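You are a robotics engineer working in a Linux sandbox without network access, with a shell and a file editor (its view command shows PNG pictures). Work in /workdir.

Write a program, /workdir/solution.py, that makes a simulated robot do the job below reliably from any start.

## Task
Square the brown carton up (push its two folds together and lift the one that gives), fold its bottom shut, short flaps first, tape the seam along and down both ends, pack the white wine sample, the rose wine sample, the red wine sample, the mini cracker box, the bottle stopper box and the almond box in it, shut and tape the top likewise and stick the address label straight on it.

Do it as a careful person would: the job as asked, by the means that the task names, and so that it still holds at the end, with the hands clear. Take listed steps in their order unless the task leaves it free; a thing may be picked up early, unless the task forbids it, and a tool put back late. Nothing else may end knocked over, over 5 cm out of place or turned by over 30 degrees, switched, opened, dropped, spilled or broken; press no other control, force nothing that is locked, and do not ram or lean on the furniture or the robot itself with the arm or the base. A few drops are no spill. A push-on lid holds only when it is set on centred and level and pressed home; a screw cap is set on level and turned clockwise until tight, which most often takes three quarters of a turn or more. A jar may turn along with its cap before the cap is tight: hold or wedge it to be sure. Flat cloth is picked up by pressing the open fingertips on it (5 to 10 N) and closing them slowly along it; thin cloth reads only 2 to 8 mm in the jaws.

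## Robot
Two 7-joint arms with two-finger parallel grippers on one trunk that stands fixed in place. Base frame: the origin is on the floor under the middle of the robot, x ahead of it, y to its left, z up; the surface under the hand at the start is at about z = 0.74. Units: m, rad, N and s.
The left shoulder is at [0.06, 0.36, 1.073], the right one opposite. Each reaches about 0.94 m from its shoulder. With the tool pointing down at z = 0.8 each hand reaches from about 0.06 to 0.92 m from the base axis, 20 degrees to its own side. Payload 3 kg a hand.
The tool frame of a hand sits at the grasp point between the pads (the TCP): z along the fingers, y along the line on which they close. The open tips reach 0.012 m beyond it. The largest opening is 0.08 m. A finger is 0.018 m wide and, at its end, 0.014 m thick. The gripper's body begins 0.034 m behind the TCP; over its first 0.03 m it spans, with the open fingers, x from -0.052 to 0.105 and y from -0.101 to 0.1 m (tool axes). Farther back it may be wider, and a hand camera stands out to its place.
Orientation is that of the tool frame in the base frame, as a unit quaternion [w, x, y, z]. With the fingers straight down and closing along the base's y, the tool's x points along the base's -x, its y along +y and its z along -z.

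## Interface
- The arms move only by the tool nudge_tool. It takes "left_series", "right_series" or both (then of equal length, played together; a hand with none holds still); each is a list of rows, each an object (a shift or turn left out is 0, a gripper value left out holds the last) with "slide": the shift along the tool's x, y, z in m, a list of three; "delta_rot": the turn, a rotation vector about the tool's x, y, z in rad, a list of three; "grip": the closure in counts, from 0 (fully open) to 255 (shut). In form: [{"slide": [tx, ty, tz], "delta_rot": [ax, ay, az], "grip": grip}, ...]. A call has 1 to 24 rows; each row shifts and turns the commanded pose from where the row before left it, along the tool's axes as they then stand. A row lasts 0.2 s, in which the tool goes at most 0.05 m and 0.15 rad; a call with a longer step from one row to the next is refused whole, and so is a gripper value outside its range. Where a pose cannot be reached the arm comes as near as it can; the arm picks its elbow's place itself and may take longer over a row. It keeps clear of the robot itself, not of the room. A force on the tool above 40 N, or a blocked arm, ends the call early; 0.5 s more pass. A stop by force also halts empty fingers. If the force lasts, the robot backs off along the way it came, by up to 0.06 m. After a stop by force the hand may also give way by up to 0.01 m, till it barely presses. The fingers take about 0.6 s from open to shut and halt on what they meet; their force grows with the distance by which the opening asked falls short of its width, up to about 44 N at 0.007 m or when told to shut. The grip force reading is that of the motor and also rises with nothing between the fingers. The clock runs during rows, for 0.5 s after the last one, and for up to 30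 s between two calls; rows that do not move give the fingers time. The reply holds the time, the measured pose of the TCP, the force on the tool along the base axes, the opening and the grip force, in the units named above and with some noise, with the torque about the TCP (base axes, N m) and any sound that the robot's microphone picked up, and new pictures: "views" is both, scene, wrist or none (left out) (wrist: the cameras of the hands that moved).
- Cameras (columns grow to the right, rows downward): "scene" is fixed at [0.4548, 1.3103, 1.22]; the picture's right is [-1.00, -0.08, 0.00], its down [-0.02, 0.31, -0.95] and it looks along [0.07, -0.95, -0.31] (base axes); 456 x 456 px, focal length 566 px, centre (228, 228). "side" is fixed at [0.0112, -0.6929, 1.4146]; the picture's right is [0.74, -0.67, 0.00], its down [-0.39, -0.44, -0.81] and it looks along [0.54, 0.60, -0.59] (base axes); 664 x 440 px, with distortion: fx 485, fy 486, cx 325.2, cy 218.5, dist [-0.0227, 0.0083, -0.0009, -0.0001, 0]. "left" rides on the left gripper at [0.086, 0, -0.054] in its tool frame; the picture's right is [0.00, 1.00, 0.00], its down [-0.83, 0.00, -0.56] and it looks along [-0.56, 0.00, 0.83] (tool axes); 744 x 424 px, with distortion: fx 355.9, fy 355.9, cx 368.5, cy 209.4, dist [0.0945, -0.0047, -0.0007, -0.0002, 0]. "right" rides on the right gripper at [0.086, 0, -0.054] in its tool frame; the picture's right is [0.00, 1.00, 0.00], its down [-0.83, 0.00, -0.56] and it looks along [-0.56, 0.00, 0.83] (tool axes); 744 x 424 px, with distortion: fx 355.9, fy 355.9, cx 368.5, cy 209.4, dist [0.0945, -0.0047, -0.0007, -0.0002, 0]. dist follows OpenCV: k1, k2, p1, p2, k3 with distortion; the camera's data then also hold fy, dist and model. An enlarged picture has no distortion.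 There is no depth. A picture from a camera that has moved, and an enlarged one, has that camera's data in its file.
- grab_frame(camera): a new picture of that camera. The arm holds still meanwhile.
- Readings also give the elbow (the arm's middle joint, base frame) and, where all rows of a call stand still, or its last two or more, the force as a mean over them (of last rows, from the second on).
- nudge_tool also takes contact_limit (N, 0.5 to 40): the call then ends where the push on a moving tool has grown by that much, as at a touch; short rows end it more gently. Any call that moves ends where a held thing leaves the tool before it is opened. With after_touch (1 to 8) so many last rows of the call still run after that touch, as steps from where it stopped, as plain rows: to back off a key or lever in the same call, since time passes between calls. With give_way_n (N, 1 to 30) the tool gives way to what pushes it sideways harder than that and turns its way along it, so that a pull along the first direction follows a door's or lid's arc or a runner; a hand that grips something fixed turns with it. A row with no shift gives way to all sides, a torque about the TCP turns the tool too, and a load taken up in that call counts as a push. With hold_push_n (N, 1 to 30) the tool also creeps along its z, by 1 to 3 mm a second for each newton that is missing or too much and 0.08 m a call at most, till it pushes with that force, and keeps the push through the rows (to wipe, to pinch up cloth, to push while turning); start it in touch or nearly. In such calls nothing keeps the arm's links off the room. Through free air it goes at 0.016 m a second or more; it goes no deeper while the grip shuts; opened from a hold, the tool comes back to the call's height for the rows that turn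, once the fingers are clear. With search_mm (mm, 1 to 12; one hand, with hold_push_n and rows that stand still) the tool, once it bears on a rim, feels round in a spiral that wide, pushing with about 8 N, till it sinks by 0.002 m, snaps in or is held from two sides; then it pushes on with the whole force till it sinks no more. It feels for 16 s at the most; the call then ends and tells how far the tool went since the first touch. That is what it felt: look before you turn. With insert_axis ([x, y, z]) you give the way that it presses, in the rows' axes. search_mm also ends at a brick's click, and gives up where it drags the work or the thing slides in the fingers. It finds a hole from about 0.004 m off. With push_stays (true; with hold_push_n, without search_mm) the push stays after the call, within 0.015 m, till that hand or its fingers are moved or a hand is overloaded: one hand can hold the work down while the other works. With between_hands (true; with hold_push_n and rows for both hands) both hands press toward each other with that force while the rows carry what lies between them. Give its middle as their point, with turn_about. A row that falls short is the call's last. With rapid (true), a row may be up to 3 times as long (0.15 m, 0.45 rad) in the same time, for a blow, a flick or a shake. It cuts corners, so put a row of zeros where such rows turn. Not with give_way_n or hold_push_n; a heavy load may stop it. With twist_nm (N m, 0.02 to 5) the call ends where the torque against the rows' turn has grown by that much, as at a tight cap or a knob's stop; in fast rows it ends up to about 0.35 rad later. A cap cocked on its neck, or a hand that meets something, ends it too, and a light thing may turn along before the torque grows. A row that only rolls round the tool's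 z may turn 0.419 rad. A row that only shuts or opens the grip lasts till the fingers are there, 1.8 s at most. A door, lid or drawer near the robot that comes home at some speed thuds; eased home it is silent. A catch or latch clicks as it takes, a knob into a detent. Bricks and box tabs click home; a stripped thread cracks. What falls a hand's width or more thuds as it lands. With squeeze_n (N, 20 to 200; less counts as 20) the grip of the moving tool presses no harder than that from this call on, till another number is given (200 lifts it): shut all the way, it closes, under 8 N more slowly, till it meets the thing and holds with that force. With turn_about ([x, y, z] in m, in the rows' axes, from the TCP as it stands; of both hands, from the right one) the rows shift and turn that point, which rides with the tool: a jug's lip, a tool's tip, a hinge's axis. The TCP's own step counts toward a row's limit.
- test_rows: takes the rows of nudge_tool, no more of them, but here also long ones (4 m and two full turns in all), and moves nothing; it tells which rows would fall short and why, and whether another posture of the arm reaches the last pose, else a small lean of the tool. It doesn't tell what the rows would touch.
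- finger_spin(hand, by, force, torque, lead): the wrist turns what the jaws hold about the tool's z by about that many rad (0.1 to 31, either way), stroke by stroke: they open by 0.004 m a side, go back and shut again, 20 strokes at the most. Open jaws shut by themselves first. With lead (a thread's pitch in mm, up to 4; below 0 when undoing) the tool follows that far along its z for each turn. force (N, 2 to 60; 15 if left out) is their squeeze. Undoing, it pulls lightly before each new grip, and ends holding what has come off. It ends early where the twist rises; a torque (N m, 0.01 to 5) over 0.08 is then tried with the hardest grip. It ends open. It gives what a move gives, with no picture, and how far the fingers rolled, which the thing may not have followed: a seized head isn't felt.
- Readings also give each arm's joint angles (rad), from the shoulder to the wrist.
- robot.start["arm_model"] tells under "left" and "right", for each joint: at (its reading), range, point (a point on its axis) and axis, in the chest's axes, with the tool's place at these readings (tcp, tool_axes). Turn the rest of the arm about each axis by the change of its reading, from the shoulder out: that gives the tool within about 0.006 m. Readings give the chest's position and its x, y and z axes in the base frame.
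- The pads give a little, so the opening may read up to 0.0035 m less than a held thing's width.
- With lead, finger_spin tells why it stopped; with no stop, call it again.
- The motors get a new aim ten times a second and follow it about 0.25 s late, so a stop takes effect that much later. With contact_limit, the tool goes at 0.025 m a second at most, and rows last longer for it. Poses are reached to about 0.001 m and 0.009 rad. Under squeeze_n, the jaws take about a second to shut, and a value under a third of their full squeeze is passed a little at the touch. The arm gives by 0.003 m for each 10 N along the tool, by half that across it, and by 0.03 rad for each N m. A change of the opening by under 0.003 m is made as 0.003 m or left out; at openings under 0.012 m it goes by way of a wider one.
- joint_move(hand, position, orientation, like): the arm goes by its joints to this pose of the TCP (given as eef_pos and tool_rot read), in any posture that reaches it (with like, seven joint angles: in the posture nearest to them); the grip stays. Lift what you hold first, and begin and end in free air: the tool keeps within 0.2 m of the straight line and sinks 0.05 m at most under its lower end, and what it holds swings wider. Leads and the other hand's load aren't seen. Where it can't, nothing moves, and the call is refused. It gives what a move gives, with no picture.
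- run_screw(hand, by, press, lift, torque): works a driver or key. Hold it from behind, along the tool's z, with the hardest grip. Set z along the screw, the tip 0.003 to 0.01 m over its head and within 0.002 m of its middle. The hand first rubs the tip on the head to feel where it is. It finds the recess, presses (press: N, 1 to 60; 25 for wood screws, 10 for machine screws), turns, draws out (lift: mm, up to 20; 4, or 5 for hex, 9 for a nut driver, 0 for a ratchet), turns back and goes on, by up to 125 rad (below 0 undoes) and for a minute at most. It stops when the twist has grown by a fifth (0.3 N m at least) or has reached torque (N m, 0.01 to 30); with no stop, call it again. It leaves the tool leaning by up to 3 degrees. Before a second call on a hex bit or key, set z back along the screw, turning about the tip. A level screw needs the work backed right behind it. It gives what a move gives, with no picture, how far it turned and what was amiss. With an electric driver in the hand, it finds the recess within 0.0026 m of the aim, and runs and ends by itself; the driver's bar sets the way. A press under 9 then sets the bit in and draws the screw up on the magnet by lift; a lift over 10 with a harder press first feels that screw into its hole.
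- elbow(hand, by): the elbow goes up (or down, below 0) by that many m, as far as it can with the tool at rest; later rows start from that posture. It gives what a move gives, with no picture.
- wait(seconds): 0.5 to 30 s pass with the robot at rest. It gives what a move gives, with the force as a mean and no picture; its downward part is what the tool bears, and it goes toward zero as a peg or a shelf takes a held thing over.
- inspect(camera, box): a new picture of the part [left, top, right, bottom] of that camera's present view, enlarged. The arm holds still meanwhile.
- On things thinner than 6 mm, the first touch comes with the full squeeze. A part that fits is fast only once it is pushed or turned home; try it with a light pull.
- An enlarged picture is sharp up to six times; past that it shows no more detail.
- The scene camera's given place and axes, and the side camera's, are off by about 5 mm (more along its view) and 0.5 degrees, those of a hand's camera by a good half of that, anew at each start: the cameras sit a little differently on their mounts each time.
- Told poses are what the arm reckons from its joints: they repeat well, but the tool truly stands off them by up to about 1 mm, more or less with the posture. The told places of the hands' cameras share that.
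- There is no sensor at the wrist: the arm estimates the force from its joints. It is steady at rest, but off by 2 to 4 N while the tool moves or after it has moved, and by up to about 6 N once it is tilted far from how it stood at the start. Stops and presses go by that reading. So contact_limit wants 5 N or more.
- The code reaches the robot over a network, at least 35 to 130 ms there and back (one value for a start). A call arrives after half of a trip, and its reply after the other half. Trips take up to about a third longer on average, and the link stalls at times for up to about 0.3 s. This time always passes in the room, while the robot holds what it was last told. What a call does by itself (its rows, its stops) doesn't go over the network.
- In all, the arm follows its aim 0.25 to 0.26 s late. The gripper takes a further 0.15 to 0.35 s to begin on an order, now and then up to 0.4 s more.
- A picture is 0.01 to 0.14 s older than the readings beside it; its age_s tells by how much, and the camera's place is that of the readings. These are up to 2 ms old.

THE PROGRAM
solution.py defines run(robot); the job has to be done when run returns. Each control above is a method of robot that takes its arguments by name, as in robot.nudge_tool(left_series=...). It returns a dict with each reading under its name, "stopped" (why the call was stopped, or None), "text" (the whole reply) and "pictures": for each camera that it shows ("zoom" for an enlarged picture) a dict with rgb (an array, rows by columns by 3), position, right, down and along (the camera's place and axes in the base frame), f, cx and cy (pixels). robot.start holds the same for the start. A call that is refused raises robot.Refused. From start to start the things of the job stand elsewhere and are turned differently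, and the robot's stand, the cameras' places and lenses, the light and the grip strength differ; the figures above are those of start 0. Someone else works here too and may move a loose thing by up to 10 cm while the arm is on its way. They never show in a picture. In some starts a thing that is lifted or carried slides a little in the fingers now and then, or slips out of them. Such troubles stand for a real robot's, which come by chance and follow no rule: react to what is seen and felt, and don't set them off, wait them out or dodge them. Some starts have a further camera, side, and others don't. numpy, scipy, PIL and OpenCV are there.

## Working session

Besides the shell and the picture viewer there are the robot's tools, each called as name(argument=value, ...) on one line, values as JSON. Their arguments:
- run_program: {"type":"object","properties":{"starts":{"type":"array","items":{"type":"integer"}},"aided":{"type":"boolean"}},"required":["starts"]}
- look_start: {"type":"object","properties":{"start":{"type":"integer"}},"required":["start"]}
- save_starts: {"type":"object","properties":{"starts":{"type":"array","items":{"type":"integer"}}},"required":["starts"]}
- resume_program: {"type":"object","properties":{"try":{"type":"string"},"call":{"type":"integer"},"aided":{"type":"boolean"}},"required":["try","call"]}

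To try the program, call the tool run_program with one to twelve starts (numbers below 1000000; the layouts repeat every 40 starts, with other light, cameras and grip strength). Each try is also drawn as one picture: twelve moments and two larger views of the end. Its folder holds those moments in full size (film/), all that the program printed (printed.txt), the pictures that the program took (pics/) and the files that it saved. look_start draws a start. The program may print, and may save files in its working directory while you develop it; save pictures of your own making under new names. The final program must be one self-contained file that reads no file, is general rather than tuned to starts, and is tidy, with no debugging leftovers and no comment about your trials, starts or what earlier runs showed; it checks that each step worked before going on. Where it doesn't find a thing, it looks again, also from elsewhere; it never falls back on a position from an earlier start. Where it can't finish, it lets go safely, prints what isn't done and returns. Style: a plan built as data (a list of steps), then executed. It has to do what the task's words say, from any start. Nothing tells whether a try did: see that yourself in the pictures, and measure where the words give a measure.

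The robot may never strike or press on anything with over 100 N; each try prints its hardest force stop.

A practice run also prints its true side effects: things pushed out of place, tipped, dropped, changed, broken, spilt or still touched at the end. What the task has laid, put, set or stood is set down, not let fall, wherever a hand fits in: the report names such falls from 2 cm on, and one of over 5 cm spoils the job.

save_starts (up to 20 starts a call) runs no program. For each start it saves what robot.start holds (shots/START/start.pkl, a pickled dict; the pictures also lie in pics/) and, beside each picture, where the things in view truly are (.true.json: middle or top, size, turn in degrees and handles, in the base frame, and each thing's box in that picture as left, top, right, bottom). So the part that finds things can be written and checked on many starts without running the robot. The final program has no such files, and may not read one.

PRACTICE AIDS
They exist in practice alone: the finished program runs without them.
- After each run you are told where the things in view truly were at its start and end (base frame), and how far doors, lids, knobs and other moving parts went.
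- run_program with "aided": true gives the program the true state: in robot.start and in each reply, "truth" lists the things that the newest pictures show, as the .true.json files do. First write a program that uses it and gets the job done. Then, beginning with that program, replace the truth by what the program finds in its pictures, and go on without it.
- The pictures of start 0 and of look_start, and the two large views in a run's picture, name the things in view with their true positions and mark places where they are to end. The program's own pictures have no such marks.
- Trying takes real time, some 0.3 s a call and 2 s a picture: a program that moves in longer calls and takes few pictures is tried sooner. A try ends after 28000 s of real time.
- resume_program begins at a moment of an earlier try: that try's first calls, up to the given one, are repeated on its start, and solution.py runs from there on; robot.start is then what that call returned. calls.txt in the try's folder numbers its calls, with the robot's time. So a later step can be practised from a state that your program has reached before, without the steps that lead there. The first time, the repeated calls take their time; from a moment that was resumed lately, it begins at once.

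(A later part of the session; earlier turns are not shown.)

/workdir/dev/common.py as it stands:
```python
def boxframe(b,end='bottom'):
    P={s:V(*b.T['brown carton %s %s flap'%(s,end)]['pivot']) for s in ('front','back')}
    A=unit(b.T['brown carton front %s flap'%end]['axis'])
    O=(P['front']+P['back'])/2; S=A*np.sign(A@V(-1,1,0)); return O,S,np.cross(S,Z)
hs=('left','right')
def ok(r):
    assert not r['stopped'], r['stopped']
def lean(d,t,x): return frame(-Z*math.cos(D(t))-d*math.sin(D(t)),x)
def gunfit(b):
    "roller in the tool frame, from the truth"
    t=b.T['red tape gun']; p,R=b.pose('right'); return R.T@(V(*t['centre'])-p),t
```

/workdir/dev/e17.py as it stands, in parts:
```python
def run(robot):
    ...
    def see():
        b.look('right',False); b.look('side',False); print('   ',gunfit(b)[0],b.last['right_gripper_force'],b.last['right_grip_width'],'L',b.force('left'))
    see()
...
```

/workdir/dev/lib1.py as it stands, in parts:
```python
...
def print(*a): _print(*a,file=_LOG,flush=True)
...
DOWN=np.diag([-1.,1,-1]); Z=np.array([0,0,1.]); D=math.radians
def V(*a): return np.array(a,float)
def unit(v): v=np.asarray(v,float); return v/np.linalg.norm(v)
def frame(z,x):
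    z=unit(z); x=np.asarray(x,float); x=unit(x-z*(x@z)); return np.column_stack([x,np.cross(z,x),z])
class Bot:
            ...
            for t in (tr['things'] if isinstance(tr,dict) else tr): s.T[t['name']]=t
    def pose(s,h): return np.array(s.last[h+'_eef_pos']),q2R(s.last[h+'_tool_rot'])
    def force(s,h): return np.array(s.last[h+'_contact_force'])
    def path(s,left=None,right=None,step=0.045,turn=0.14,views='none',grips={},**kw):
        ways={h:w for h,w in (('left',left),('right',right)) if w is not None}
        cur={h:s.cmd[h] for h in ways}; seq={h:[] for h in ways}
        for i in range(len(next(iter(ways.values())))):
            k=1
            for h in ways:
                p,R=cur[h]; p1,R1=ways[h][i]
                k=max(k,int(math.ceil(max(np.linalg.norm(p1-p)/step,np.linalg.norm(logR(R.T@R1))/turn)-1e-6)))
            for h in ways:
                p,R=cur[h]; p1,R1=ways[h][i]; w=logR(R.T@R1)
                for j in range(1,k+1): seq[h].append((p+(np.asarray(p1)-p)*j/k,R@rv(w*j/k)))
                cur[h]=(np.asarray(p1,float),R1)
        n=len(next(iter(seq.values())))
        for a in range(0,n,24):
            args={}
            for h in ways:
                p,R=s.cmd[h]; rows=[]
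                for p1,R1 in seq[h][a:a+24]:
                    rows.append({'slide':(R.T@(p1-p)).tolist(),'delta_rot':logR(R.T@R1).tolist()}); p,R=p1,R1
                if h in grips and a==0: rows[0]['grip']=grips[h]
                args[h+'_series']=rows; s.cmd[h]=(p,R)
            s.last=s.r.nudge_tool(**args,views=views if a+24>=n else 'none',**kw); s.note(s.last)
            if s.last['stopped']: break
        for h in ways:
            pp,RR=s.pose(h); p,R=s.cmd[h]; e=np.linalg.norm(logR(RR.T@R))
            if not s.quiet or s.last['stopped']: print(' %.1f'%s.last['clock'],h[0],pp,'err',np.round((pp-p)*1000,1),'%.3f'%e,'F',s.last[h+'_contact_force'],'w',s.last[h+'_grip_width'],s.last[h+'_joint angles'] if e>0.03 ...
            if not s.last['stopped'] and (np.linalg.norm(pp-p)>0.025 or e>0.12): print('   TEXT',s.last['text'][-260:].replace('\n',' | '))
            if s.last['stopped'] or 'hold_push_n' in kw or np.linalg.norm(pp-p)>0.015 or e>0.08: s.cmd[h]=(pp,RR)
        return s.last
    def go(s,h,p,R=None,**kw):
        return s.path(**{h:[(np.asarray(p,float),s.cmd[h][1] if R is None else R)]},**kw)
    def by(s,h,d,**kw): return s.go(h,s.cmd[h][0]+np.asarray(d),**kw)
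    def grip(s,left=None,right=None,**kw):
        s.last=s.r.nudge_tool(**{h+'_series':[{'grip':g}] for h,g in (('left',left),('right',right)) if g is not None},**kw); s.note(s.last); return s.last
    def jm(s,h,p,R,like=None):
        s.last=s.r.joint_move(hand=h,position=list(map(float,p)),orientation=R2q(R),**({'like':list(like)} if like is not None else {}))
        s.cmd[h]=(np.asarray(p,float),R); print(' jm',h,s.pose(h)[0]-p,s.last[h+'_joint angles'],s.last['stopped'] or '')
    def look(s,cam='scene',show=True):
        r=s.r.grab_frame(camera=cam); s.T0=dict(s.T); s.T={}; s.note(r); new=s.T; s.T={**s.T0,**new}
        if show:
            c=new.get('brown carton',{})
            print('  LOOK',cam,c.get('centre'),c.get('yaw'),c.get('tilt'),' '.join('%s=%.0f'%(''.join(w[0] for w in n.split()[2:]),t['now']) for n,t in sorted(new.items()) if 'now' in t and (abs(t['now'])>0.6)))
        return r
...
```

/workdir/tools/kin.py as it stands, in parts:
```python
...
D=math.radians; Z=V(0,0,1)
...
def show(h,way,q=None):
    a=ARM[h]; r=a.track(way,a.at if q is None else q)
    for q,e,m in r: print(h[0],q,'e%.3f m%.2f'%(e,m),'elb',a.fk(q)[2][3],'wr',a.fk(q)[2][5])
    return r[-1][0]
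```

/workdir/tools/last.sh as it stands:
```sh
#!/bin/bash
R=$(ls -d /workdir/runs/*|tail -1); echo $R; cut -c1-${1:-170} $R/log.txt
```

View /workdir/view/a.png

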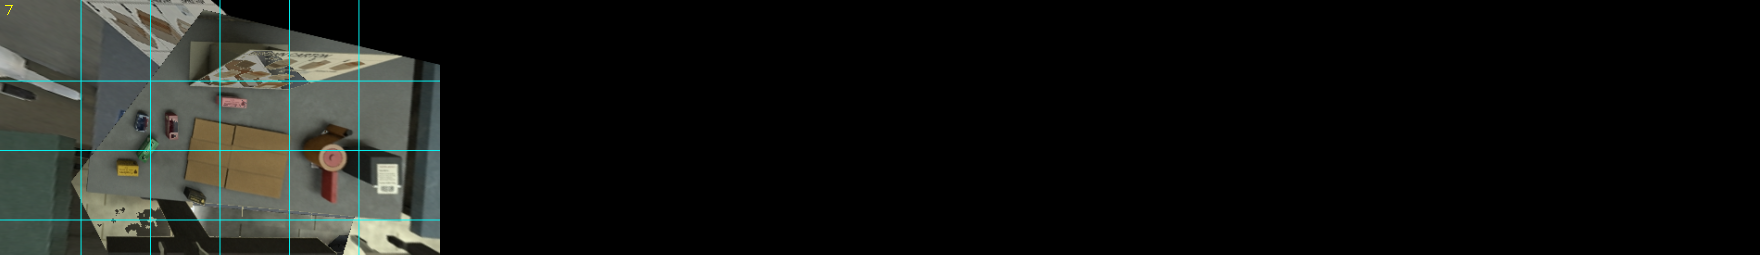

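```bash
cd /workdir; cat >> dev/common.py <<'E'
def frame_of(b,end):
    b.look('side',False); b.look('scene',False)
    P={s:V(*b.T['brown carton %s %s flap'%(s,end)]['pivot']) for s in ('front','back')}
    A=unit(b.T['brown carton front %s flap'%end]['axis']); A[2]=0; A=unit(A)
    O=(P['front']+P['back'])/2; S=A*np.sign(-A[0]); print('BOX',O,'%.1f'%math.degrees(math.atan2(-S[1],-S[0]))); return O,S,np.cross(S,Z)
def shorts(b,O,S,W,top=122):
    def tip(h,al,rho):
        s=1 if h==NEAR else -1
        H=O+s*0.1205*S-0.004*Z
        n=-s*S*math.cos(D(al))-Z*math.sin(D(al)); u=Z*math.cos(D(al))-s*S*math.sin(D(al))
        c=H+rho*u-0.002*n
        return c+s*S*np.interp(al,[80,110],[0.054,0.042])+0.012*Z+0.0265*W, frame(-Z,-W)
    ok(b.path(**{h:[(tip(h,-15,0.06)[0]+0.1*Z,frame(-Z,-W)),tip(h,-15,0.06)] for h in hs})); b.look('side')
    def sweep(a0,a1,rho=0.05):
        ok(b.path(**{h:[tip(h,a,np.interp(a,[0,40],[0.06,rho])) for a in np.linspace(a0,a1,int(abs(a1-a0)/8)+2)[1:]] for h in hs}))
    sweep(-15,top); b.look('side'); b.r.wait(seconds=5); sweep(top,40); b.look('side')
NEAR='left'
E
cat > dev/e20.py <<'E'
def run(robot):
    b=Bot(robot); b.quiet=True
    p=V(0.58,0.02,0)+V(0.02,-0.083,0); p[2]=0.74+0.187+0.065
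    b.go('right',p+0.025*Z,DOWN)
    b.go('right',p-0.01*Z,step=0.003,contact_limit=6)
    b.grip(right=0,left=0); b.by('right',0.15*Z)
    O,S,W=frame_of(b,'bottom')
    print(b.last['left_joint angles'],b.last['right_joint angles'])
    b.quiet=False
    ok(b.path(left=[(O+0.2*S+0.15*W+0.2*Z,frame(-Z,-W))],right=[(O-0.2*S-0.05*W+0.2*Z,frame(-Z,-W))]))
    print(b.last['left_joint angles'],b.last['right_joint angles'])
    shorts(b,O,S,W)
    print(b.last['left_joint angles'],b.last['right_joint angles'])
E
cat dev/lib1.py dev/common.py dev/e20.py > solution.py
cat > /tmp/k.py <<'E'
import sys; sys.path.insert(0,'/workdir/tools')
from kin import *
S=V(-1,0,0);W=V(0,1,0)
for O in (V(0.58,0.02,0.927),):
  for near in ('left','right'):
    for cam in (-1,1):
      print('near',near,'cam',cam)
      for h in ('left','right'):
        s=1 if h==near else -1
        R=frame(-Z,cam*W)
        show(h,[(O+s*0.19*S+0.17*Z,R),(O+s*0.12*S-0.02*Z,R)])
E
python3 /tmp/k.py
```

```text
near left cam -1
l [-0.703 -0.944  1.171  2.2    0.847  1.481  1.713] e0.000 m0.36 elb [-0.072  0.148  1.284] wr [0.303 0.032 1.304]
l [-1.075 -1.031  1.67   2.211  1.17   1.186  1.533] e0.000 m0.54 elb [0.002 0.078 1.228] wr [0.372 0.017 1.114]
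r [ 0.476  1.088  0.088  0.315 -0.082  1.726 -1.066] e0.034 m0.21 elb [ 0.339 -0.208  1.147] wr [ 0.662 -0.038  1.292]
r [ 0.574  1.728  0.07   0.105 -0.092  2.207 -1.079] e0.364 m0.00 elb [ 0.308 -0.193  0.942] wr [0.639 0.017 0.922]
near left cam 1
l [ 0.401 -0.26   0.373  2.268  0.104  1.119 -0.854] e0.000 m0.77 elb [0.042 0.335 1.398] wr [0.324 0.078 1.304]
l [ 0.35   0.193  0.35   2.307 -0.108  0.656 -0.79 ] e0.000 m0.73 elb [0.179 0.286 1.368] wr [0.397 0.082 1.114]
r [ 0.52   1.098 -0.167  0.3    0.156  1.734  2.038] e0.034 m0.04 elb [ 0.343 -0.214  1.144] wr [ 0.662 -0.038  1.292]
r [ 0.398  1.728 -0.194  0.105  0.358  2.195  2.077] e0.365 m0.00 elb [ 0.342 -0.259  0.943] wr [ 0.701 -0.1    0.923]
near right cam -1
l [ 0.47   1.044 -0.094  0.381  0.083  1.711  2.002] e0.016 m0.08 elb [0.344 0.224 1.161] wr [0.675 0.063 1.298]
l [ 0.395  1.728 -0.117  0.105  0.237  2.305  2.077] e0.382 m0.00 elb [0.34  0.253 0.943] wr [0.7   0.098 0.923]
r [ 0.632 -0.154  0.215  2.174  0.036  1.119 -0.743] e0.000 m0.86 elb [ 0.075 -0.328  1.398] wr [ 0.331 -0.045  1.304]
r [ 0.591  0.25   0.169  2.21  -0.066  0.686 -0.765] e0.000 m0.83 elb [ 0.183 -0.261  1.359] wr [ 0.399 -0.043  1.114]
near right cam 1
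l [ 0.41   1.047  0.16   0.379 -0.142  1.714 -1.099] e0.016 m0.27 elb [0.343 0.222 1.16 ] wr [0.676 0.066 1.298]
l [ 0.564  1.728  0.12   0.105 -0.178  2.312 -1.18 ] e0.386 m0.00 elb [0.308 0.191 0.943] wr [ 0.642 -0.014  0.923]
r [-0.621 -0.678  1.249  2.132  0.661  1.322  1.926] e0.000 m0.15 elb [-0.039 -0.193  1.335] wr [ 0.308 -0.011  1.304]
r [-1.094 -1.063  1.697  2.115  1.178  1.217  1.607] e0.000 m0.47 elb [ 0.004 -0.073  1.217] wr [0.372 0.017 1.114]
```

```bash
cd /workdir; cat > tools/lay.py <<'E'
import json,glob,numpy as np,math,cv2
def things(s):
    T={}
    for f in glob.glob(f'/workdir/shots/{s}/pics/*.true.json'):
        d=json.load(open(f)); d=d['things'] if isinstance(d,dict) else d
        for t in d: T[t['name']]=t
    return T
def rect(c,yaw,l,w,off=(0,0)):
    a=math.radians(yaw); X=np.array([math.cos(a),math.sin(a)]); Y=np.array([-X[1],X[0]]); c=np.array(c[:2])+off[0]*X+off[1]*Y
    return np.array([c+i*l/2*X+j*w/2*Y for i,j in ((1,1),(1,-1),(-1,-1),(-1,1))])
def polys(s):
    T=things(s); P={}
    for n,t in T.items():
        if n=='brown carton': P['carton']=rect(t['centre'],t['yaw'],0.41,0.275,(0.085,0))
        elif 'carton' in n: continue
        elif n=='address label': P['feeder']=rect(t['centre'],t['yaw'],0.12,0.15,(0,0.015))
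        elif 'gun' in n: P['gun']=rect(t['centre'],t['yaw'],0.31,0.125)
        else: P[n]=rect(t['centre'],t['yaw'],*t['size'][:2])
    return P
if __name__=='__main__':
    ims=[]
    for s in range(30):
        im=np.full((200,300,3),255,np.uint8); f=lambda p:np.int32(np.c_[(0.75-p[:,1])*200,(1.1-p[:,0])*200])
        for x in (0.3,0.6,0.9): cv2.line(im,(0,int((1.1-x)*200)),(300,int((1.1-x)*200)),(220,220,220))
        for y in (-.3,0,.3): cv2.line(im,(int((.75-y)*200),0),(int((.75-y)*200),200),(220,220,220))
        for n,p in polys(s).items():
            cv2.polylines(im,[f(p)],True,{'carton':(0,100,200),'gun':(0,0,255),'feeder':(0,0,0)}.get(n,(0,150,0)),1,cv2.LINE_AA)
            if n=='carton': cv2.line(im,*map(tuple,f(p)[:2].tolist()),(255,0,0),2)
        cv2.putText(im,str(s),(3,14),0,0.5,(0,0,0)); cv2.rectangle(im,(0,0),(299,199),(0,0,0)); ims.append(im)
    cv2.imwrite('/workdir/view/a.png',np.vstack([np.hstack(ims[i*5:i*5+5]) for i in range(6)]))
E
python3 tools/lay.py
```

```text
(no output)
```

View /workdir/view/a.png

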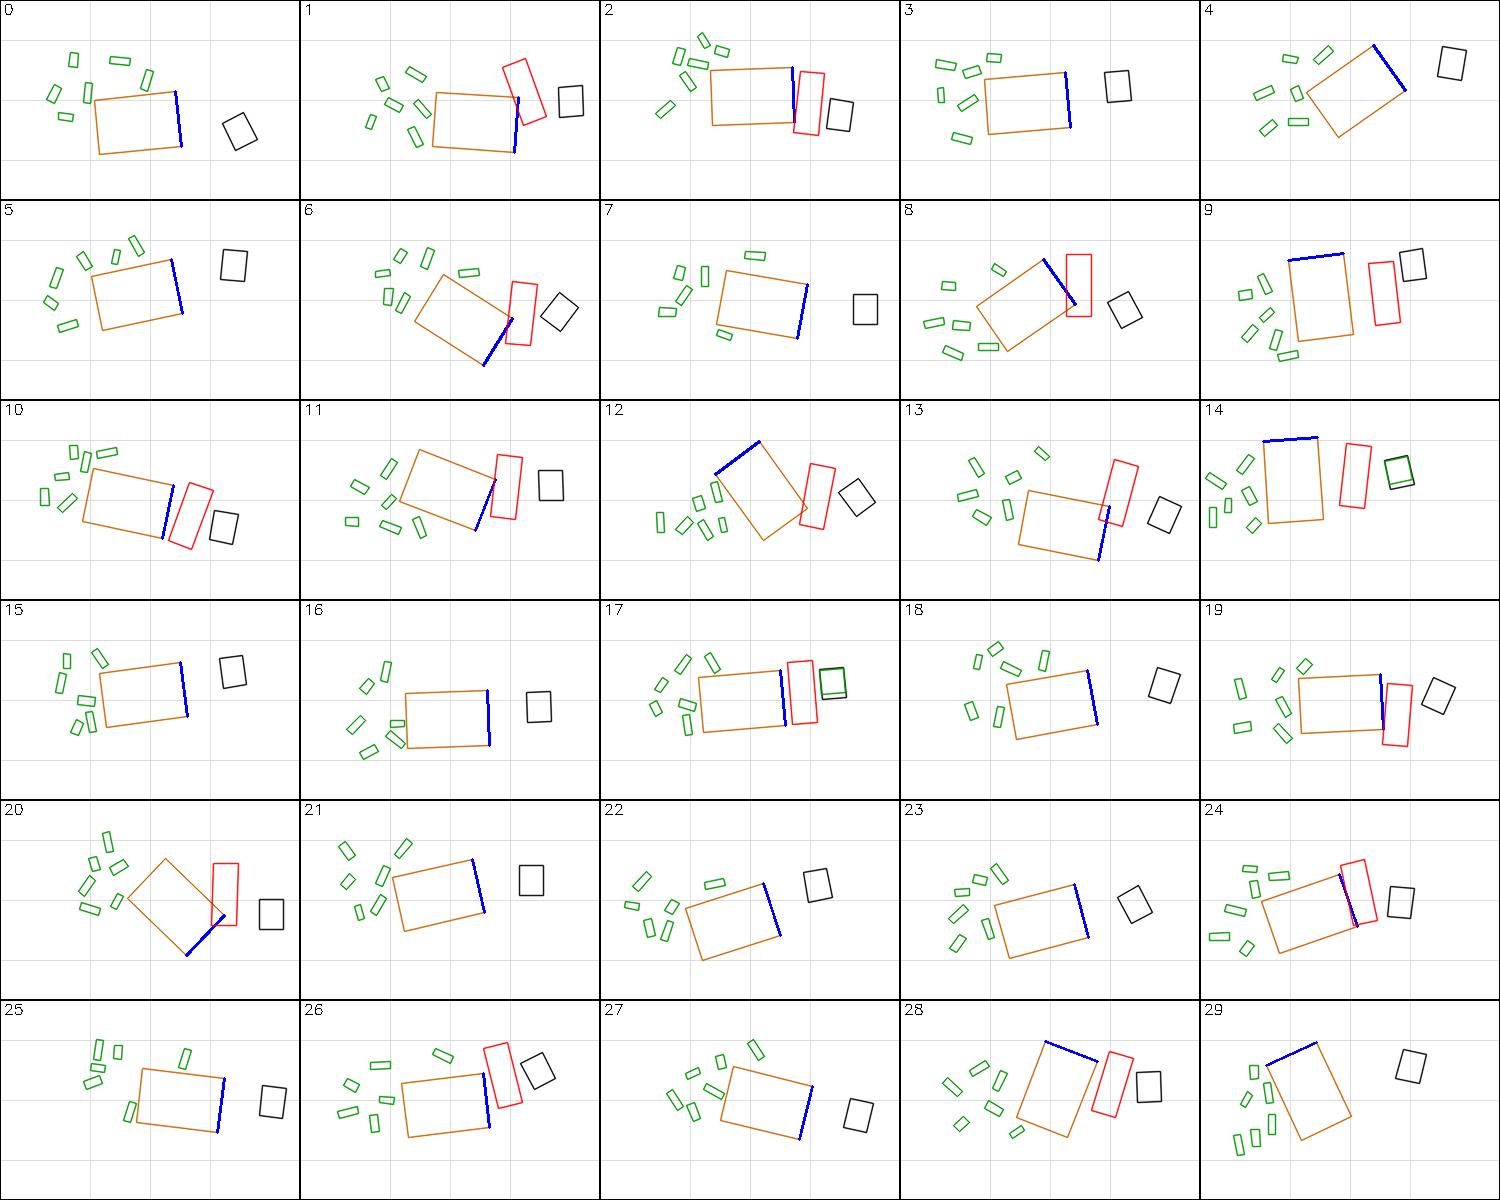

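```bash
cd /workdir
sed -i "s/^NEAR='left'/NEAR='right'/; s/tip(h,-15,0.06)\[0\]+0.1\*Z/tip(h,-15,0.06)[0]+0.045*Z/" dev/common.py
cat >> dev/common.py <<'E'
def longs(b,O,S,W,end):
    ok(b.path(**{h:[(V(*b.cmd[h][0][:2],O[2]+0.115),b.cmd[h][1])] for h in hs}))
    RA=frame(-Z,-W); pa=O-0.05*W+0.012*Z-0.004*Z
    ok(b.go('left',O-0.05*S+0.25*W+0.2*Z,lean(W,15,W))); print(b.last['left_joint angles'])
    ok(b.go('right',O+0.0265*W+0.115*Z,RA)); ok(b.go('right',pa+0.11*Z)); ok(b.go('right',pa+0.035*Z,step=0.02)); b.look('side'); ok(b.go('right',pa,step=0.005)); b.look('side')
    def edge(w,al,pre,s,ln=15):
        R=lean(w,ln,w)
        c=O+0.086*w+s*S+0.086*(Z*math.cos(D(al))-w*math.sin(D(al)))+(0.00175*math.sin(D(al))-pre)*Z
        return c-0.012*R[:,2],R
    def crease(h,w,s,mid=None):
        ln=(lambda a:np.interp(a,[0,35,60],[15,30,15])) if mid else (lambda a:15)
        ok(b.go(h,*edge(w,0,-0.06,s))); ok(b.go(h,*edge(w,0,-0.012,s),step=0.02)); ok(b.go(h,*edge(w,0,0.002,s),step=0.002))
        ok(b.path(**{h:[edge(w,a,0.004,s,ln(a)) for a in (0,3,6,10,15)]})); b.look('side')
        ok(b.path(**{h:[edge(w,a,0.005,s,ln(a)) for a in (18,22,26,30,35)]})); b.look('side')
        if mid: mid()
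        ok(b.path(**{h:[edge(w,a,0.004,s,ln(a)) for a in np.linspace(40,88,10)]})); b.look('side'); b.r.wait(seconds=4)
        ok(b.path(**{h:[edge(w,a,np.interp(a,[30,88],[-0.005,0.002]),s) for a in np.linspace(88,30,9)]})); b.look('side')
        ok(b.by(h,0.06*Z+0.1*w))
    def away():
        ok(b.by('right',0.03*Z,step=0.01)); ok(b.by('right',0.085*Z)); ok(b.go('right',O-0.2*W+0.17*Z,lean(-W,15,-W))); b.look('side')
    crease('left',W,0.0,away)
    ok(b.by('left',0.1*W))
    O,S,W=frame_of(b,end)
    crease('right',-W,0.0)
    ok(b.by('right',-0.1*W+0.05*Z))
    O,S,W=frame_of(b,end)
    RL=frame(-Z,S); p=O+0.02*S+0.014*Z
    ok(b.go('left',p+0.1*Z+0.1*W,RL)); ok(b.go('left',p+0.1*Z,RL)); ok(b.go('left',p+0.04*Z,RL,step=0.02)); ok(b.go('left',p+0.003*Z,RL,step=0.005)); b.look('side'); ok(b.go('left',p-0.006*Z,RL,step=0.002)); b.look('side')
    frame_of(b,end)
E
cat > dev/e20.py <<'E'
def run(robot):
    b=Bot(robot); b.quiet=True
    p=V(0.545,0.0,0)+V(0.0,-0.083,0); p[2]=0.74+0.187+0.065
    b.go('right',p+0.025*Z,DOWN)
    b.go('right',p-0.01*Z,step=0.003,contact_limit=6)
    b.grip(right=0,left=0); b.by('right',0.1*Z)
    O,S,W=frame_of(b,'bottom')
    ok(b.path(left=[(O-0.12*S+0.25*W+0.13*Z,frame(-Z,-W))],right=[(O+0.19*S-0.05*W+0.15*Z,frame(-Z,-W))]))
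    print(b.last['left_joint angles'],b.last['right_joint angles'])
    b.quiet=False
    shorts(b,O,S,W)
    print(b.last['left_joint angles'],b.last['right_joint angles'])
    O,S,W=frame_of(b,'bottom')
    longs(b,O,S,W,'bottom')
E
cat dev/lib1.py dev/common.py dev/e20.py > solution.py
```

```text
(no output)
```

resume_program(try="016_start7", call=31, aided=true)

```text
start 7: the program crashed; ended at 74 s after 13 calls; force stops 1, the hardest at 46 N; side effects: parcel right bottom is still touched; picture: runs/032_start7/film.png
truly, at the start (base frame, m): brown carton middle [0.593, 0.024, 0.742], turned -100.0 degrees; white wine sample middle [0.623, 0.329, 0.758], turned -35.0 degrees; brown carton inside top [0.549, 0.032, 0.828], turned -100.0 degrees; rose wine sample middle [0.821, -0.024, 0.758], turned 86.0 degrees; red wine sample middle [0.719, 0.226, 0.758], turned 1.0 degrees; mini cracker box middle [0.539, 0.413, 0.757], turned 88.0 degrees; bottle stopper box middle [0.423, 0.128, 0.756], turned 70.0 degrees; almond box middle [0.734, 0.352, 0.755], turned 167.0 degrees; address label middle [0.539, -0.576, 0.815], turned -90.0 degrees; brown carton back wall middle [0.563, -0.143, 0.752], turned to 178.0 degrees (shut 90.0, open 0.0); brown carton right wall middle [0.557, -0.178, 0.745], turned to 2.0 degrees (shut 90.0, open 0.0); brown carton back bottom flap middle [0.471, -0.126, 0.752], turned to 0.0 degrees (shut 90.0, open 0.0); brown carton right bottom flap middle [0.468, -0.161, 0.745], turned to -0.0 degrees (shut 90.0, open 0.0); brown carton back top flap middle [0.655, -0.16, 0.752], turned to 0.0 degrees (shut 90.0, open 0.0); brown carton right top flap middle [0.645, -0.193, 0.745], turned to -0.0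 degrees (shut 90.0, open 0.0); brown carton left bottom flap middle [0.511, 0.075, 0.749], turned to 0.0 degrees (shut 90.0, open 0.0)
truly, at the end (base frame, m): brown carton middle [0.541, 0.071, 0.876], turned 150.0 degrees; white wine sample middle [0.623, 0.332, 0.758], turned -34.0 degrees; brown carton inside top [0.497, -0.004, 0.921], turned 150.0 degrees; rose wine sample middle [0.821, -0.024, 0.758], turned 86.0 degrees; red wine sample middle [0.719, 0.226, 0.758], turned 1.0 degrees; mini cracker box middle [0.539, 0.413, 0.757], turned 88.0 degrees; bottle stopper box middle [0.409, 0.136, 0.756], turned 59.0 degrees; almond box middle [0.734, 0.352, 0.755], turned 167.0 degrees; address label middle [0.539, -0.576, 0.815], turned -90.0 degrees; brown carton right bottom flap middle [0.416, 0.044, 0.96], turned to 31.7 degrees (shut 90.0, open 0.0); brown carton right wall middle [0.396, 0.054, 0.876], turned to 93.1 degrees (shut 90.0, open 0.0); brown carton back bottom flap middle [0.462, -0.083, 0.97], turned to 0.7 degrees (shut 90.0, open 0.0); brown carton front bottom flap middle [0.54, 0.071, 0.97], turned to 0.3 degrees (shut 90.0, open 0.0); brown carton back wall middle [0.462, -0.084, 0.876], turned to 86.9 degrees (shut 90.0, open 0.0); brown carton left bottom flap middle [0.607, -0.068, 0.966], turned to -0.2 degrees (shut 90.0, open 0.0); brown carton left wall middle [0.607, -0.068, 0.876], turned to 93.1 degrees (shut 90.0, open 0.0)
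truly, parts that move: brown carton back wall turns from 90 (shut) to 0 (open) degrees: 178 at the start, 45.3 to 178 on the way, 86.9 at the end; brown carton right wall turns from 90 (shut) to 0 (open) degrees: 2 at the start, 2 to 134.7 on the way, 93.1 at the end; brown carton back bottom flap turns from 90 (shut) to 0 (open) degrees: 0 at the start, -2.9 to 0.7 on the way, 0.7 at the end; brown carton right bottom flap turns from 90 (shut) to 0 (open) degrees: -0 at the start, -0 to 31.9 on the way, 31.7 at the end; brown carton back top flap turns from 90 (shut) to 0 (open) degrees: 0 at the start, 0 to 0 on the way, 0 at the end; brown carton right top flap turns from 90 (shut) to 0 (open) degrees: -0 at the start, -0 to -0 on the way, 0 at the end; brown carton left bottom flap turns from 90 (shut) to 0 (open) degrees: 0 at the start, -0.2 to 0 on the way, -0.2 at the end; brown carton left wall turns from 90 (shut) to 0 (open) degrees: 2 at the start, 2 to 100.5 on the way, 93.1 at the end
Traceback (most recent call last):
  File "solution.py", line 151, in run
    shorts(b,O,S,W)
    ~~~~~~^^^^^^^^^
  File "solution.py", line 110, in shorts
    sweep(-15,top); b.look('side'); b.r.wait(seconds=5); sweep(top,40); b.look('side')
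                                                         ~~~~~^^^^^^^^
  File "solution.py", line 109, in sweep
    ok(b.path(**{h:[tip(h,a,np.interp(a,[0,40],[0.06,rho])) for a in np.linspace(a0,a1,int(abs(a1-a0)/8)+2)[1:]] for h in hs}))
    ~~^^^^^^^^^^^^^^^^^^^^^^^^^^^^^^^^^^^^^^^^^^^^^^^^^^^^^^^^^^^^^^^^^^^^^^^^^^^^^^^^^^^^^^^^^^^^^^^^^^^^^^^^^^^^^^^^^^^^^^^^^
  File "solution.py", line 90, in ok
    assert not r['stopped'], r['stopped']
           ^^^^^^^^^^^^^^^^
AssertionError: stopped in row 7 (right hand): the force on the tool passed its limit at 46 N (the readings are from after the stop); the commanded pose is now the measured one
```

```bash
cd /workdir; tools/last.sh 150
```

```text
/workdir/runs/032_start7
 56.4 r [ 0.5449 -0.0827  0.9937] err [-0.1  0.3 11.7] 0.011 F [-0.4, -0.6, 1.0] w 0.0035   row 11 (right hand):  changed by as much as was asked; the
BOX [0.5545 0.004  0.927 ] 0.0
   TEXT 0331, -0.36, 1.3978] | left joints allow a turn about the tool's z of: [0.0, -5.76] | right joints allow a turn about the tool's z of: [2.967,
[-0.831, 1.648, 2.042, 1.721, -1.553, 2.072, -3.644] [0.597, -0.319, 0.18, 2.389, 0.066, 1.075, -0.759]
 65.9 l [0.6677 0.2503 1.0516] err [-78.8 219.8  59.2] 0.181 F [-0.2, -1.2, -1.5] w 0.08 [-0.785, 1.625, 2.023, 1.681, -1.55, 2.053, -3.641] 
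   TEXT 19, -0.3528, 1.3992] | left joints allow a turn about the tool's z of: [0.0, -5.76] | right joints allow a turn about the tool's z of: [3.491,
 65.9 r [ 0.3728 -0.0334  1.0716] err [ 10.3 -63.9  79.2] 0.078 F [-0.7, 0.8, 0.1] w 0.08 [0.6, -0.286, 0.194, 2.374, 0.065, 1.056, -0.738] 
   TEXT 19, -0.3528, 1.3992] | left joints allow a turn about the tool's z of: [0.0, -5.76] | right joints allow a turn about the tool's z of: [3.491,
  LOOK side [0.567, 0.09, 0.876] -180.0 90 bw=98 rw=82
 66.8 l [0.6736 0.2332 1.0454] err [  0.1 202.7 135.2] 0.166 F [0.3, 0.3, -0.8] w 0.08 [-0.761, 1.593, 1.984, 1.655, -1.532, 2.009, -3.646] 
   TEXT .346, 1.3991] | left joints allow a turn about the tool's z of: [0.0, -5.76] | right joints allow a turn about the tool's z of: [3.491, -2.967
 66.8 r [ 0.3729 -0.0227  1.0588] err [-62.6 -53.2 148.6] 0.064 F [0.2, 0.5, 0.4] w 0.08 [0.607, -0.248, 0.206, 2.37, 0.059, 1.023, -0.731] 
   TEXT .346, 1.3991] | left joints allow a turn about the tool's z of: [0.0, -5.76] | right joints allow a turn about the tool's z of: [3.491, -2.967
  LOOK side [0.567, 0.09, 0.876] -180.0 90 bw=98 rw=82
 74.3 l [0.6729 0.0727 0.9444] err [-25.5  42.2 -30.2] 0.036 F [-2.0, -2.4, -0.6] w 0.08 [-0.51, 1.457, 1.642, 1.555, -1.44, 1.656, -3.629]  row 7 (ri
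 74.3 r [0.4317 0.0188 0.9627] err [ 21.1 -11.7 -11.9] 0.032 F [0.1, -0.1, 3.0] w 0.08 [0.586, 0.091, 0.211, 2.262, -0.03, 0.784, -0.723]  row 7 (righ
```

```bash
mkdir -p /workdir/src; cd /workdir; cat > src/a_geometry.py <<'E'
"""Square up a flat carton, tape its bottom, pack six things, tape its top and label it."""
import math
from dataclasses import dataclass, field

import cv2
import numpy as np
from scipy.optimize import least_squares
from scipy.spatial.transform import Rotation

LEFT, RIGHT = "left", "right"
HANDS = (LEFT, RIGHT)
OTHER = {LEFT: RIGHT, RIGHT: LEFT}
SIDE = {LEFT: 1.0, RIGHT: -1.0}
AHEAD, ACROSS, UP = np.eye(3)
TABLE = 0.74


class Trouble(Exception):
    """A step did not do what it should."""


# ---------------------------------------------------------------- geometry
# Angles are in degrees unless a name says otherwise. A pose is (position, rotation matrix).

def vec(*values):
    return np.array(values, float)


def unit(v):
    return np.asarray(v, float) / np.linalg.norm(v)


def sin(degrees):
    return math.sin(math.radians(degrees))


def cos(degrees):
    return math.cos(math.radians(degrees))


def heading(degrees):
    return vec(cos(degrees), sin(degrees), 0)


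def bearing(v):
    return math.degrees(math.atan2(v[1], v[0]))


def wrap(degrees, period=360):
    return (degrees + period / 2) % period - period / 2


def at_height(p, z):
    return vec(p[0], p[1], z)


def turn(axis, degrees):
    return Rotation.from_rotvec(unit(axis) * math.radians(degrees)).as_matrix()


def from_rotvec(v):
    return Rotation.from_rotvec(v).as_matrix()


def to_rotvec(matrix):
    return Rotation.from_matrix(matrix).as_rotvec()


def aimed(fingers, camera):
    """The tool's rotation with the fingers along one direction and the camera toward another."""
    z = unit(fingers)
    x = unit(camera - z * (camera @ z))
    return np.column_stack([x, np.cross(z, x), z])


def leaning(toward, degrees, camera):
    """The tool pointing down, its wrist leaning toward a level direction."""
    return aimed(-UP * cos(degrees) - toward * sin(degrees), camera)


def moved(pose, shift):
    return pose[0] + shift, pose[1]


def between(a, b, share):
    return a[0] + (b[0] - a[0]) * share, a[1] @ from_rotvec(to_rotvec(a[1].T @ b[1]) * share)


def apart(a, b):
    """The distance (m) and the angle (rad) between two poses."""
    return np.linalg.norm(a[0] - b[0]), np.linalg.norm(to_rotvec(a[1].T @ b[1]))


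def span(first, last, step):
    """Values after the first up to the last, at most a step apart."""
    return np.linspace(first, last, max(1, math.ceil(abs(last - first) / step - 1e-9)) + 1)[1:]

E
cat > src/b_arm.py <<'E'

# ---------------------------------------------------------------- arm kinematics

class Arm:
    """The kinematics of one arm, worked out for many postures at once."""

    def __init__(self, start, hand):
        model = start["arm_model"][hand]
        origin, axes = np.array(start["chest position"]), np.array(start["chest axes"]).T
        self.side = SIDE[hand]
        self.zero = np.array(model["at"])
        self.low, self.high = np.array(model["range"]).T
        self.points = np.array(model["point"]) @ axes.T + origin
        self.axes = np.array([unit(axes @ axis) for axis in model["axis"]])
        self.tcp = axes @ model["tcp"] + origin
        self.tool = axes @ np.array(model["tool_axes"]).T
        self.cross = np.array([np.cross(axis, -np.eye(3)) for axis in self.axes])
        low = vec(-1.6, -1.2, -1.8, 0.6, -2.4, 0.2, self.low[6])
        high = vec(1.6, 1.4, 1.8, 2.8, 2.4, 2.6, self.high[6])
        self.seeds = np.random.default_rng(0).uniform(low, high, (120, 7))

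    def chain(self, q):
        """The tool's positions and rotations, and each joint's point and axis."""
        rotation, offset = np.tile(np.eye(3), (len(q), 1, 1)), np.zeros((len(q), 3))
        points, axes = [], []
        for i, k in enumerate(self.cross):
            point = rotation @ self.points[i] + offset
            points.append(point)
            axes.append(rotation @ self.axes[i])
            angle = (q[:, i] - self.zero[i])[:, None, None]
            rotation = rotation @ (np.eye(3) + np.sin(angle) * k + (1 - np.cos(angle)) * (k @ k))
            offset = point - rotation @ self.points[i]
        return rotation @ self.tcp + offset, rotation @ self.tool, np.stack(points, 1), np.stack(axes, 1)

    def room(self, q):
        return np.minimum(q - self.low, self.high - q)

    def solve(self, q, pose, rounds):
        """Postures near q that reach the pose, easing off the joint limits, and what each misses it by."""
        for _ in range(rounds):
            p, rotation, points, axes = self.chain(q)
            error = np.hstack([pose[0] - p, 0.3 * to_rotvec(pose[1] @ rotation.transpose(0, 2, 1))])
            jacobian = np.concatenate([np.cross(axes, p[:, None] - points), 0.3 * axes], 2)
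            damping = 1e-4 + 0.3 * (error ** 2).sum(1)
            square = jacobian.transpose(0, 2, 1) @ jacobian + damping[:, None, None] * np.eye(6)
            ease = 0.2 * np.sign(self.low + self.high - 2 * q) * np.maximum(0, 0.4 - self.room(q))
            rest = error - np.einsum("nji,nj->ni", jacobian, ease)
            step = ease + (jacobian @ np.linalg.solve(square, rest[..., None]))[..., 0]
            q = np.clip(q + step, self.low, self.high)
        return q, np.linalg.norm(error, axis=1)

    def comfort(self, q, miss):
        """Above zero for postures that reach with room at the joints and the elbow out of the way."""
        elbow = self.chain(q)[2][:, 3]
        room = np.minimum(self.room(q).min(1), 0.45)
        cramped = (np.maximum(0, 1.05 - elbow[:, 2]) * 4 + np.maximum(0, 0.16 - self.side * elbow[:, 1]) * 3
                   + np.maximum(0, -0.12 - elbow[:, 0]) * 3)
        return room - cramped - 100 * np.maximum(0, miss - 0.001)

    def plan(self, way, now=None):
        """The best posture in which to begin a way of poses, and its least comfort along the way."""
        q, miss = self.solve(self.seeds if now is None else np.vstack([now, self.seeds]), way[0], 30)
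        score = self.comfort(q, miss)
        kept = np.argsort(-score)[:40]
        first, q, score = q[kept], q[kept], score[kept]
        for a, b in zip(way, way[1:]):
            distance, angle = apart(a, b)
            for share in span(0, 1, 1 / max(1, distance / 0.08, angle / 0.3)):
                q, miss = self.solve(q, between(a, b, share), 5)
                score = np.minimum(score, self.comfort(q, miss))
        effort = 0.02 * np.abs(first[:, [0, 2, 4]]).sum(1)
        if now is not None:
            effort += 0.02 * np.abs(first - now).sum(1)
        best = np.argmax(score - effort)
        return first[best], score[best]

E
cat > src/c_rig.py <<'E'

# ---------------------------------------------------------------- moving the robot

TIP = 0.012
OPEN = 0.08
REST = {hand: (vec(0.42, 0.46 * SIDE[hand], 1.14), aimed(-UP, -AHEAD)) for hand in HANDS}


class Rig:
    """The robot's controls, with poses in the base frame."""

    def __init__(self, robot):
        self.robot = robot
        self.reading = robot.start
        self.arms = {hand: Arm(robot.start, hand) for hand in HANDS}
        self.aim = {hand: self.pose(hand) for hand in HANDS}

    def pose(self, hand):
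        w, x, y, z = self.reading[hand + "_tool_rot"]
        return np.array(self.reading[hand + "_eef_pos"]), Rotation.from_quat([x, y, z, w]).as_matrix()

    def force(self, hand):
        return np.array(self.reading[hand + "_contact_force"])

    def width(self, hand):
        return self.reading[hand + "_grip_width"]

    def joints(self, hand):
        return np.array(self.reading[hand + "_joint angles"])

    def call(self, control, **arguments):
        try:
            self.reading = getattr(self.robot, control)(**arguments)
        except self.robot.Refused as refusal:
            raise Trouble(f"{control} was refused: {refusal}") from None
        if self.reading["stopped"]:
            self.aim = {hand: self.pose(hand) for hand in HANDS}
        return self.reading["stopped"]

    def wait(self, seconds):
        self.call("wait", seconds=seconds)

    def grip(self, openings, squeeze=200):
        """Opens or shuts hands, given as {hand: opening}."""
        rows = {hand + "_series": [{"grip": round(255 * (1 - opening / OPEN))}] for hand, opening in openings.items()}
        self.call("nudge_tool", squeeze_n=squeeze, **rows)

    def stations(self, ways, pace, swing):
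        """The ways cut into rows, each a {hand: pose}."""
        rows, here = [], {hand: self.aim[hand] for hand in ways}
        for poses in zip(*ways.values()):
            there = dict(zip(ways, poses))
            steps = [apart(here[hand], there[hand]) for hand in ways]
            count = max(1, *(max(distance / pace, angle / swing) for distance, angle in steps))
            rows += [{hand: between(here[hand], there[hand], share) for hand in ways}
                     for share in span(0, 1, 1 / count)]
            here = there
        return rows

    def follow(self, ways, pace=0.045, swing=0.14, gently=False, pressing=False, touch=None, **options):
        """Takes the hands along {hand: poses} together. With touch (N), tells whether they met something."""
        if touch:
            options["contact_limit"] = touch
        rows = self.stations(ways, pace, swing)
        size = 20 if gently else 24
        for first in range(0, len(rows), size):
            part = rows[first:first + size]
            if gently:
                part = self.eased(part)
            series = {hand + "_series": self.series(hand, [row[hand] for row in part]) for hand in ways}
            stopped = self.call("nudge_tool", **series, **options)
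            if stopped and touch and "as much as was asked" in stopped:
                return True
            if stopped:
                raise Trouble(stopped)
            for hand in ways:
                distance, angle = apart(self.pose(hand), self.aim[hand])
                short = distance > 0.016 or angle > 0.07
                if short or not (pressing or touch):
                    self.aim[hand] = self.pose(hand)
                if short:
                    raise Trouble(f"the {hand} hand fell short by {distance:.3f} m and {angle:.2f} rad")
        return False

    def eased(self, rows):
        """The rows with the first and the last cut up, for a soft start and stop."""
        def part(a, b, share):
            return {hand: between(a[hand], b[hand], share) for hand in b}

        if len(rows) == 1:
            rows = [part(self.aim, rows[0], 0.5), rows[0]]
        return ([part(self.aim, rows[0], share) for share in (0.15, 0.5)] + rows[:-1]
                + [part(rows[-2], rows[-1], share) for share in (0.5, 0.85)] + rows[-1:])

    def series(self, hand, poses):
        rows = []
        for p, rotation in poses:
            p0, rotation0 = self.aim[hand]
            rows.append({"slide": (rotation0.T @ (p - p0)).tolist(),
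                         "delta_rot": to_rotvec(rotation0.T @ rotation).tolist()})
            self.aim[hand] = p, rotation
        return rows

    def move(self, hand, *poses, **options):
        return self.follow({hand: poses}, **options)

    def shift(self, hand, *shifts, **options):
        """Moves a hand by one shift after another."""
        return self.move(hand, *(moved(self.aim[hand], shift) for shift in np.cumsum(shifts, 0)), **options)

    def rise(self, hand, z, **options):
        """Lifts a hand straight up to a height, if it is lower."""
        if self.aim[hand][0][2] < z - 0.005:
            self.shift(hand, UP * (z - self.aim[hand][0][2]), **options)

    def swing(self, hand, pose, *then):
        """Goes through free air by the joints, into a posture that suits the poses that come next."""
        posture, comfort = self.arms[hand].plan([pose, *then], self.joints(hand))
        self.swing_as(hand, pose, posture)
        return comfort

    def swing_as(self, hand, pose, posture):
        x, y, z, w = Rotation.from_matrix(pose[1]).as_quat().tolist()
        stopped = self.call("joint_move", hand=hand, position=pose[0].tolist(), orientation=[w, x, y, z],
                            like=posture.tolist())
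        self.aim[hand] = self.pose(hand)
        if stopped:
            raise Trouble(stopped)

    def rest(self, hand):
        self.swing(hand, REST[hand])

E
cat > tools/env.py <<'E'
"""exec the program's sources for offline work"""
import glob,pickle,sys
sys.path.insert(0,'/workdir/tools')
for _f in sorted(glob.glob('/workdir/src/[a-y]_*.py')): exec(compile(open(_f).read(),_f,'exec'))
np.set_printoptions(precision=3,suppress=True,linewidth=200)
def start(s): return pickle.load(open(f'/workdir/shots/{s}/start.pkl','rb'))
ARM={h:Arm(start(0),h) for h in HANDS}
def show(h,way,tag=''):
    q,c=ARM[h].plan(way); print(tag,h,'c=%.2f'%c,q,'elb',ARM[h].chain(q[None])[2][0,3]); return q,c
E
cat > /tmp/k.py <<'E'
exec(open('/workdir/tools/env.py').read())
import time
st=start(3); a=Arm(st,'left'); print(a.chain(np.array([st['left_joint angles']]))[:2], st['left_eef_pos'])
S=-AHEAD;W=ACROSS
t=time.time()
for O in (vec(0.54,0.0,0.927),vec(0.54,0.08,0.927),vec(0.58,0.0,0.927)):
  for near in HANDS:
    for cam in (-1,1):
      for h in HANDS:
        s=1 if h==near else -1
        R=aimed(-UP,cam*W); c=O-cam*0.0265*W
        show(h,[(c+s*0.19*S+0.11*UP,R),(c+s*0.19*S+0.06*UP,R),(c+s*0.12*S-0.02*UP,R)],f'{O[:2]} near={near} cam={cam}')
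print(time.time()-t)
E
python3 /tmp/k.py
```

```text
(array([[0.408, 0.372, 1.083]]), array([[[-1.   , -0.001, -0.003],
        [-0.001,  1.   , -0.001],
        [ 0.003, -0.001, -1.   ]]])) [0.4079, 0.3716, 1.084]
[0.54 0.  ] near=left cam=-1 left c=0.44 [-0.876  0.98   1.935  2.389 -0.916  1.365 -3.158] elb [0.277 0.499 1.273]
[0.54 0.  ] near=left cam=-1 right c=0.45 [ 0.5    0.865  0.049  0.844 -0.037  1.433 -1.034] elb [ 0.316 -0.216  1.215]
[0.54 0.  ] near=left cam=1 left c=0.45 [ 0.779 -0.154  0.144  2.337  0.027  0.957 -0.665] elb [0.075 0.329 1.398]
[0.54 0.  ] near=left cam=1 right c=0.31 [ 0.968  0.894 -0.903  1.084  0.666  1.437  1.763] elb [ 0.271 -0.168  1.231]
[0.54 0.  ] near=right cam=-1 left c=0.31 [ 0.958  0.883 -0.88   1.087  0.645  1.43   1.769] elb [0.272 0.169 1.233]
[0.54 0.  ] near=right cam=-1 right c=0.45 [ 0.779 -0.153  0.146  2.335  0.027  0.957 -0.664] elb [ 0.075 -0.329  1.398]
[0.54 0.  ] near=right cam=1 left c=0.45 [ 0.499  0.861  0.049  0.851 -0.037  1.43  -1.035] elb [0.316 0.216 1.216]
[0.54 0.  ] near=right cam=1 right c=0.44 [-0.874  0.98   1.934  2.388 -0.916  1.365 -3.157] elb [ 0.277 -0.5    1.273]
[0.54 0.08] near=left cam=-1 left c=0.41 [-0.437 -0.936  1.034  2.568  0.803  1.293  1.64 ] elb [-0.118  0.198  1.294]
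[0.54 0.08] near=left cam=-1 right c=-2.10 [ 0.637  0.928 -0.062  0.76   0.05   1.414 -0.979] elb [ 0.306 -0.185  1.196]
[0.54 0.08] near=left cam=1 left c=0.45 [ 0.249 -0.396  0.544  2.52   0.243  0.979 -0.95 ] elb [-0.006  0.332  1.392]
[0.54 0.08] near=left cam=1 right c=0.06 [ 0.732  1.126 -0.676  0.469  0.602  1.634  2.015] elb [ 0.327 -0.19   1.151]
[0.54 0.08] near=right cam=-1 left c=0.43 [ 0.967  0.755 -0.896  1.323  0.583  1.332  1.645] elb [0.257 0.187 1.268]
[0.54 0.08] near=right cam=-1 right c=0.45 [ 0.759  0.042  0.258  2.11  -0.013  0.991 -0.547] elb [ 0.113 -0.281  1.385]
[0.54 0.08] near=right cam=1 left c=0.45 [ 0.419  0.65   0.013  1.21  -0.008  1.282 -1.138] elb [0.294 0.254 1.275]
[0.54 0.08] near=right cam=1 right c=0.45 [-0.604  0.813  1.771  2.202 -0.838  1.278 -3.148] elb [ 0.286 -0.418  1.302]
[0.58 0.  ] near=left cam=-1 left c=0.38 [-0.832  1.013  1.872  2.3   -0.964  1.405 -3.209] elb [0.29  0.495 1.261]
[0.58 0.  ] near=left cam=-1 right c=-1.44 [ 0.548  0.892 -0.101  0.822  0.081  1.406 -1.101] elb [ 0.318 -0.212  1.207]
[0.58 0.  ] near=left cam=1 left c=0.45 [ 0.715 -0.081  0.147  2.255  0.014  0.966 -0.718] elb [0.094 0.314 1.394]
[0.58 0.  ] near=left cam=1 right c=0.25 [ 0.733  1.172 -1.064  0.551  0.943  1.667  1.826] elb [ 0.336 -0.209  1.159]
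[0.58 0.  ] near=right cam=-1 left c=0.25 [ 0.738  1.169 -1.066  0.561  0.943  1.665  1.822] elb [0.335 0.207 1.16 ]
[0.58 0.  ] near=right cam=-1 right c=0.45 [ 0.714 -0.079  0.148  2.253  0.014  0.966 -0.717] elb [ 0.095 -0.314  1.394]
[0.58 0.  ] near=right cam=1 left c=-1.39 [ 0.409  0.967  0.213  0.694 -0.177  1.463 -1.02 ] elb [0.334 0.222 1.186]
[0.58 0.  ] near=right cam=1 right c=0.38 [-0.83   1.011  1.871  2.299 -0.963  1.404 -3.209] elb [ 0.29  -0.495  1.261]
0.8163001537322998
```

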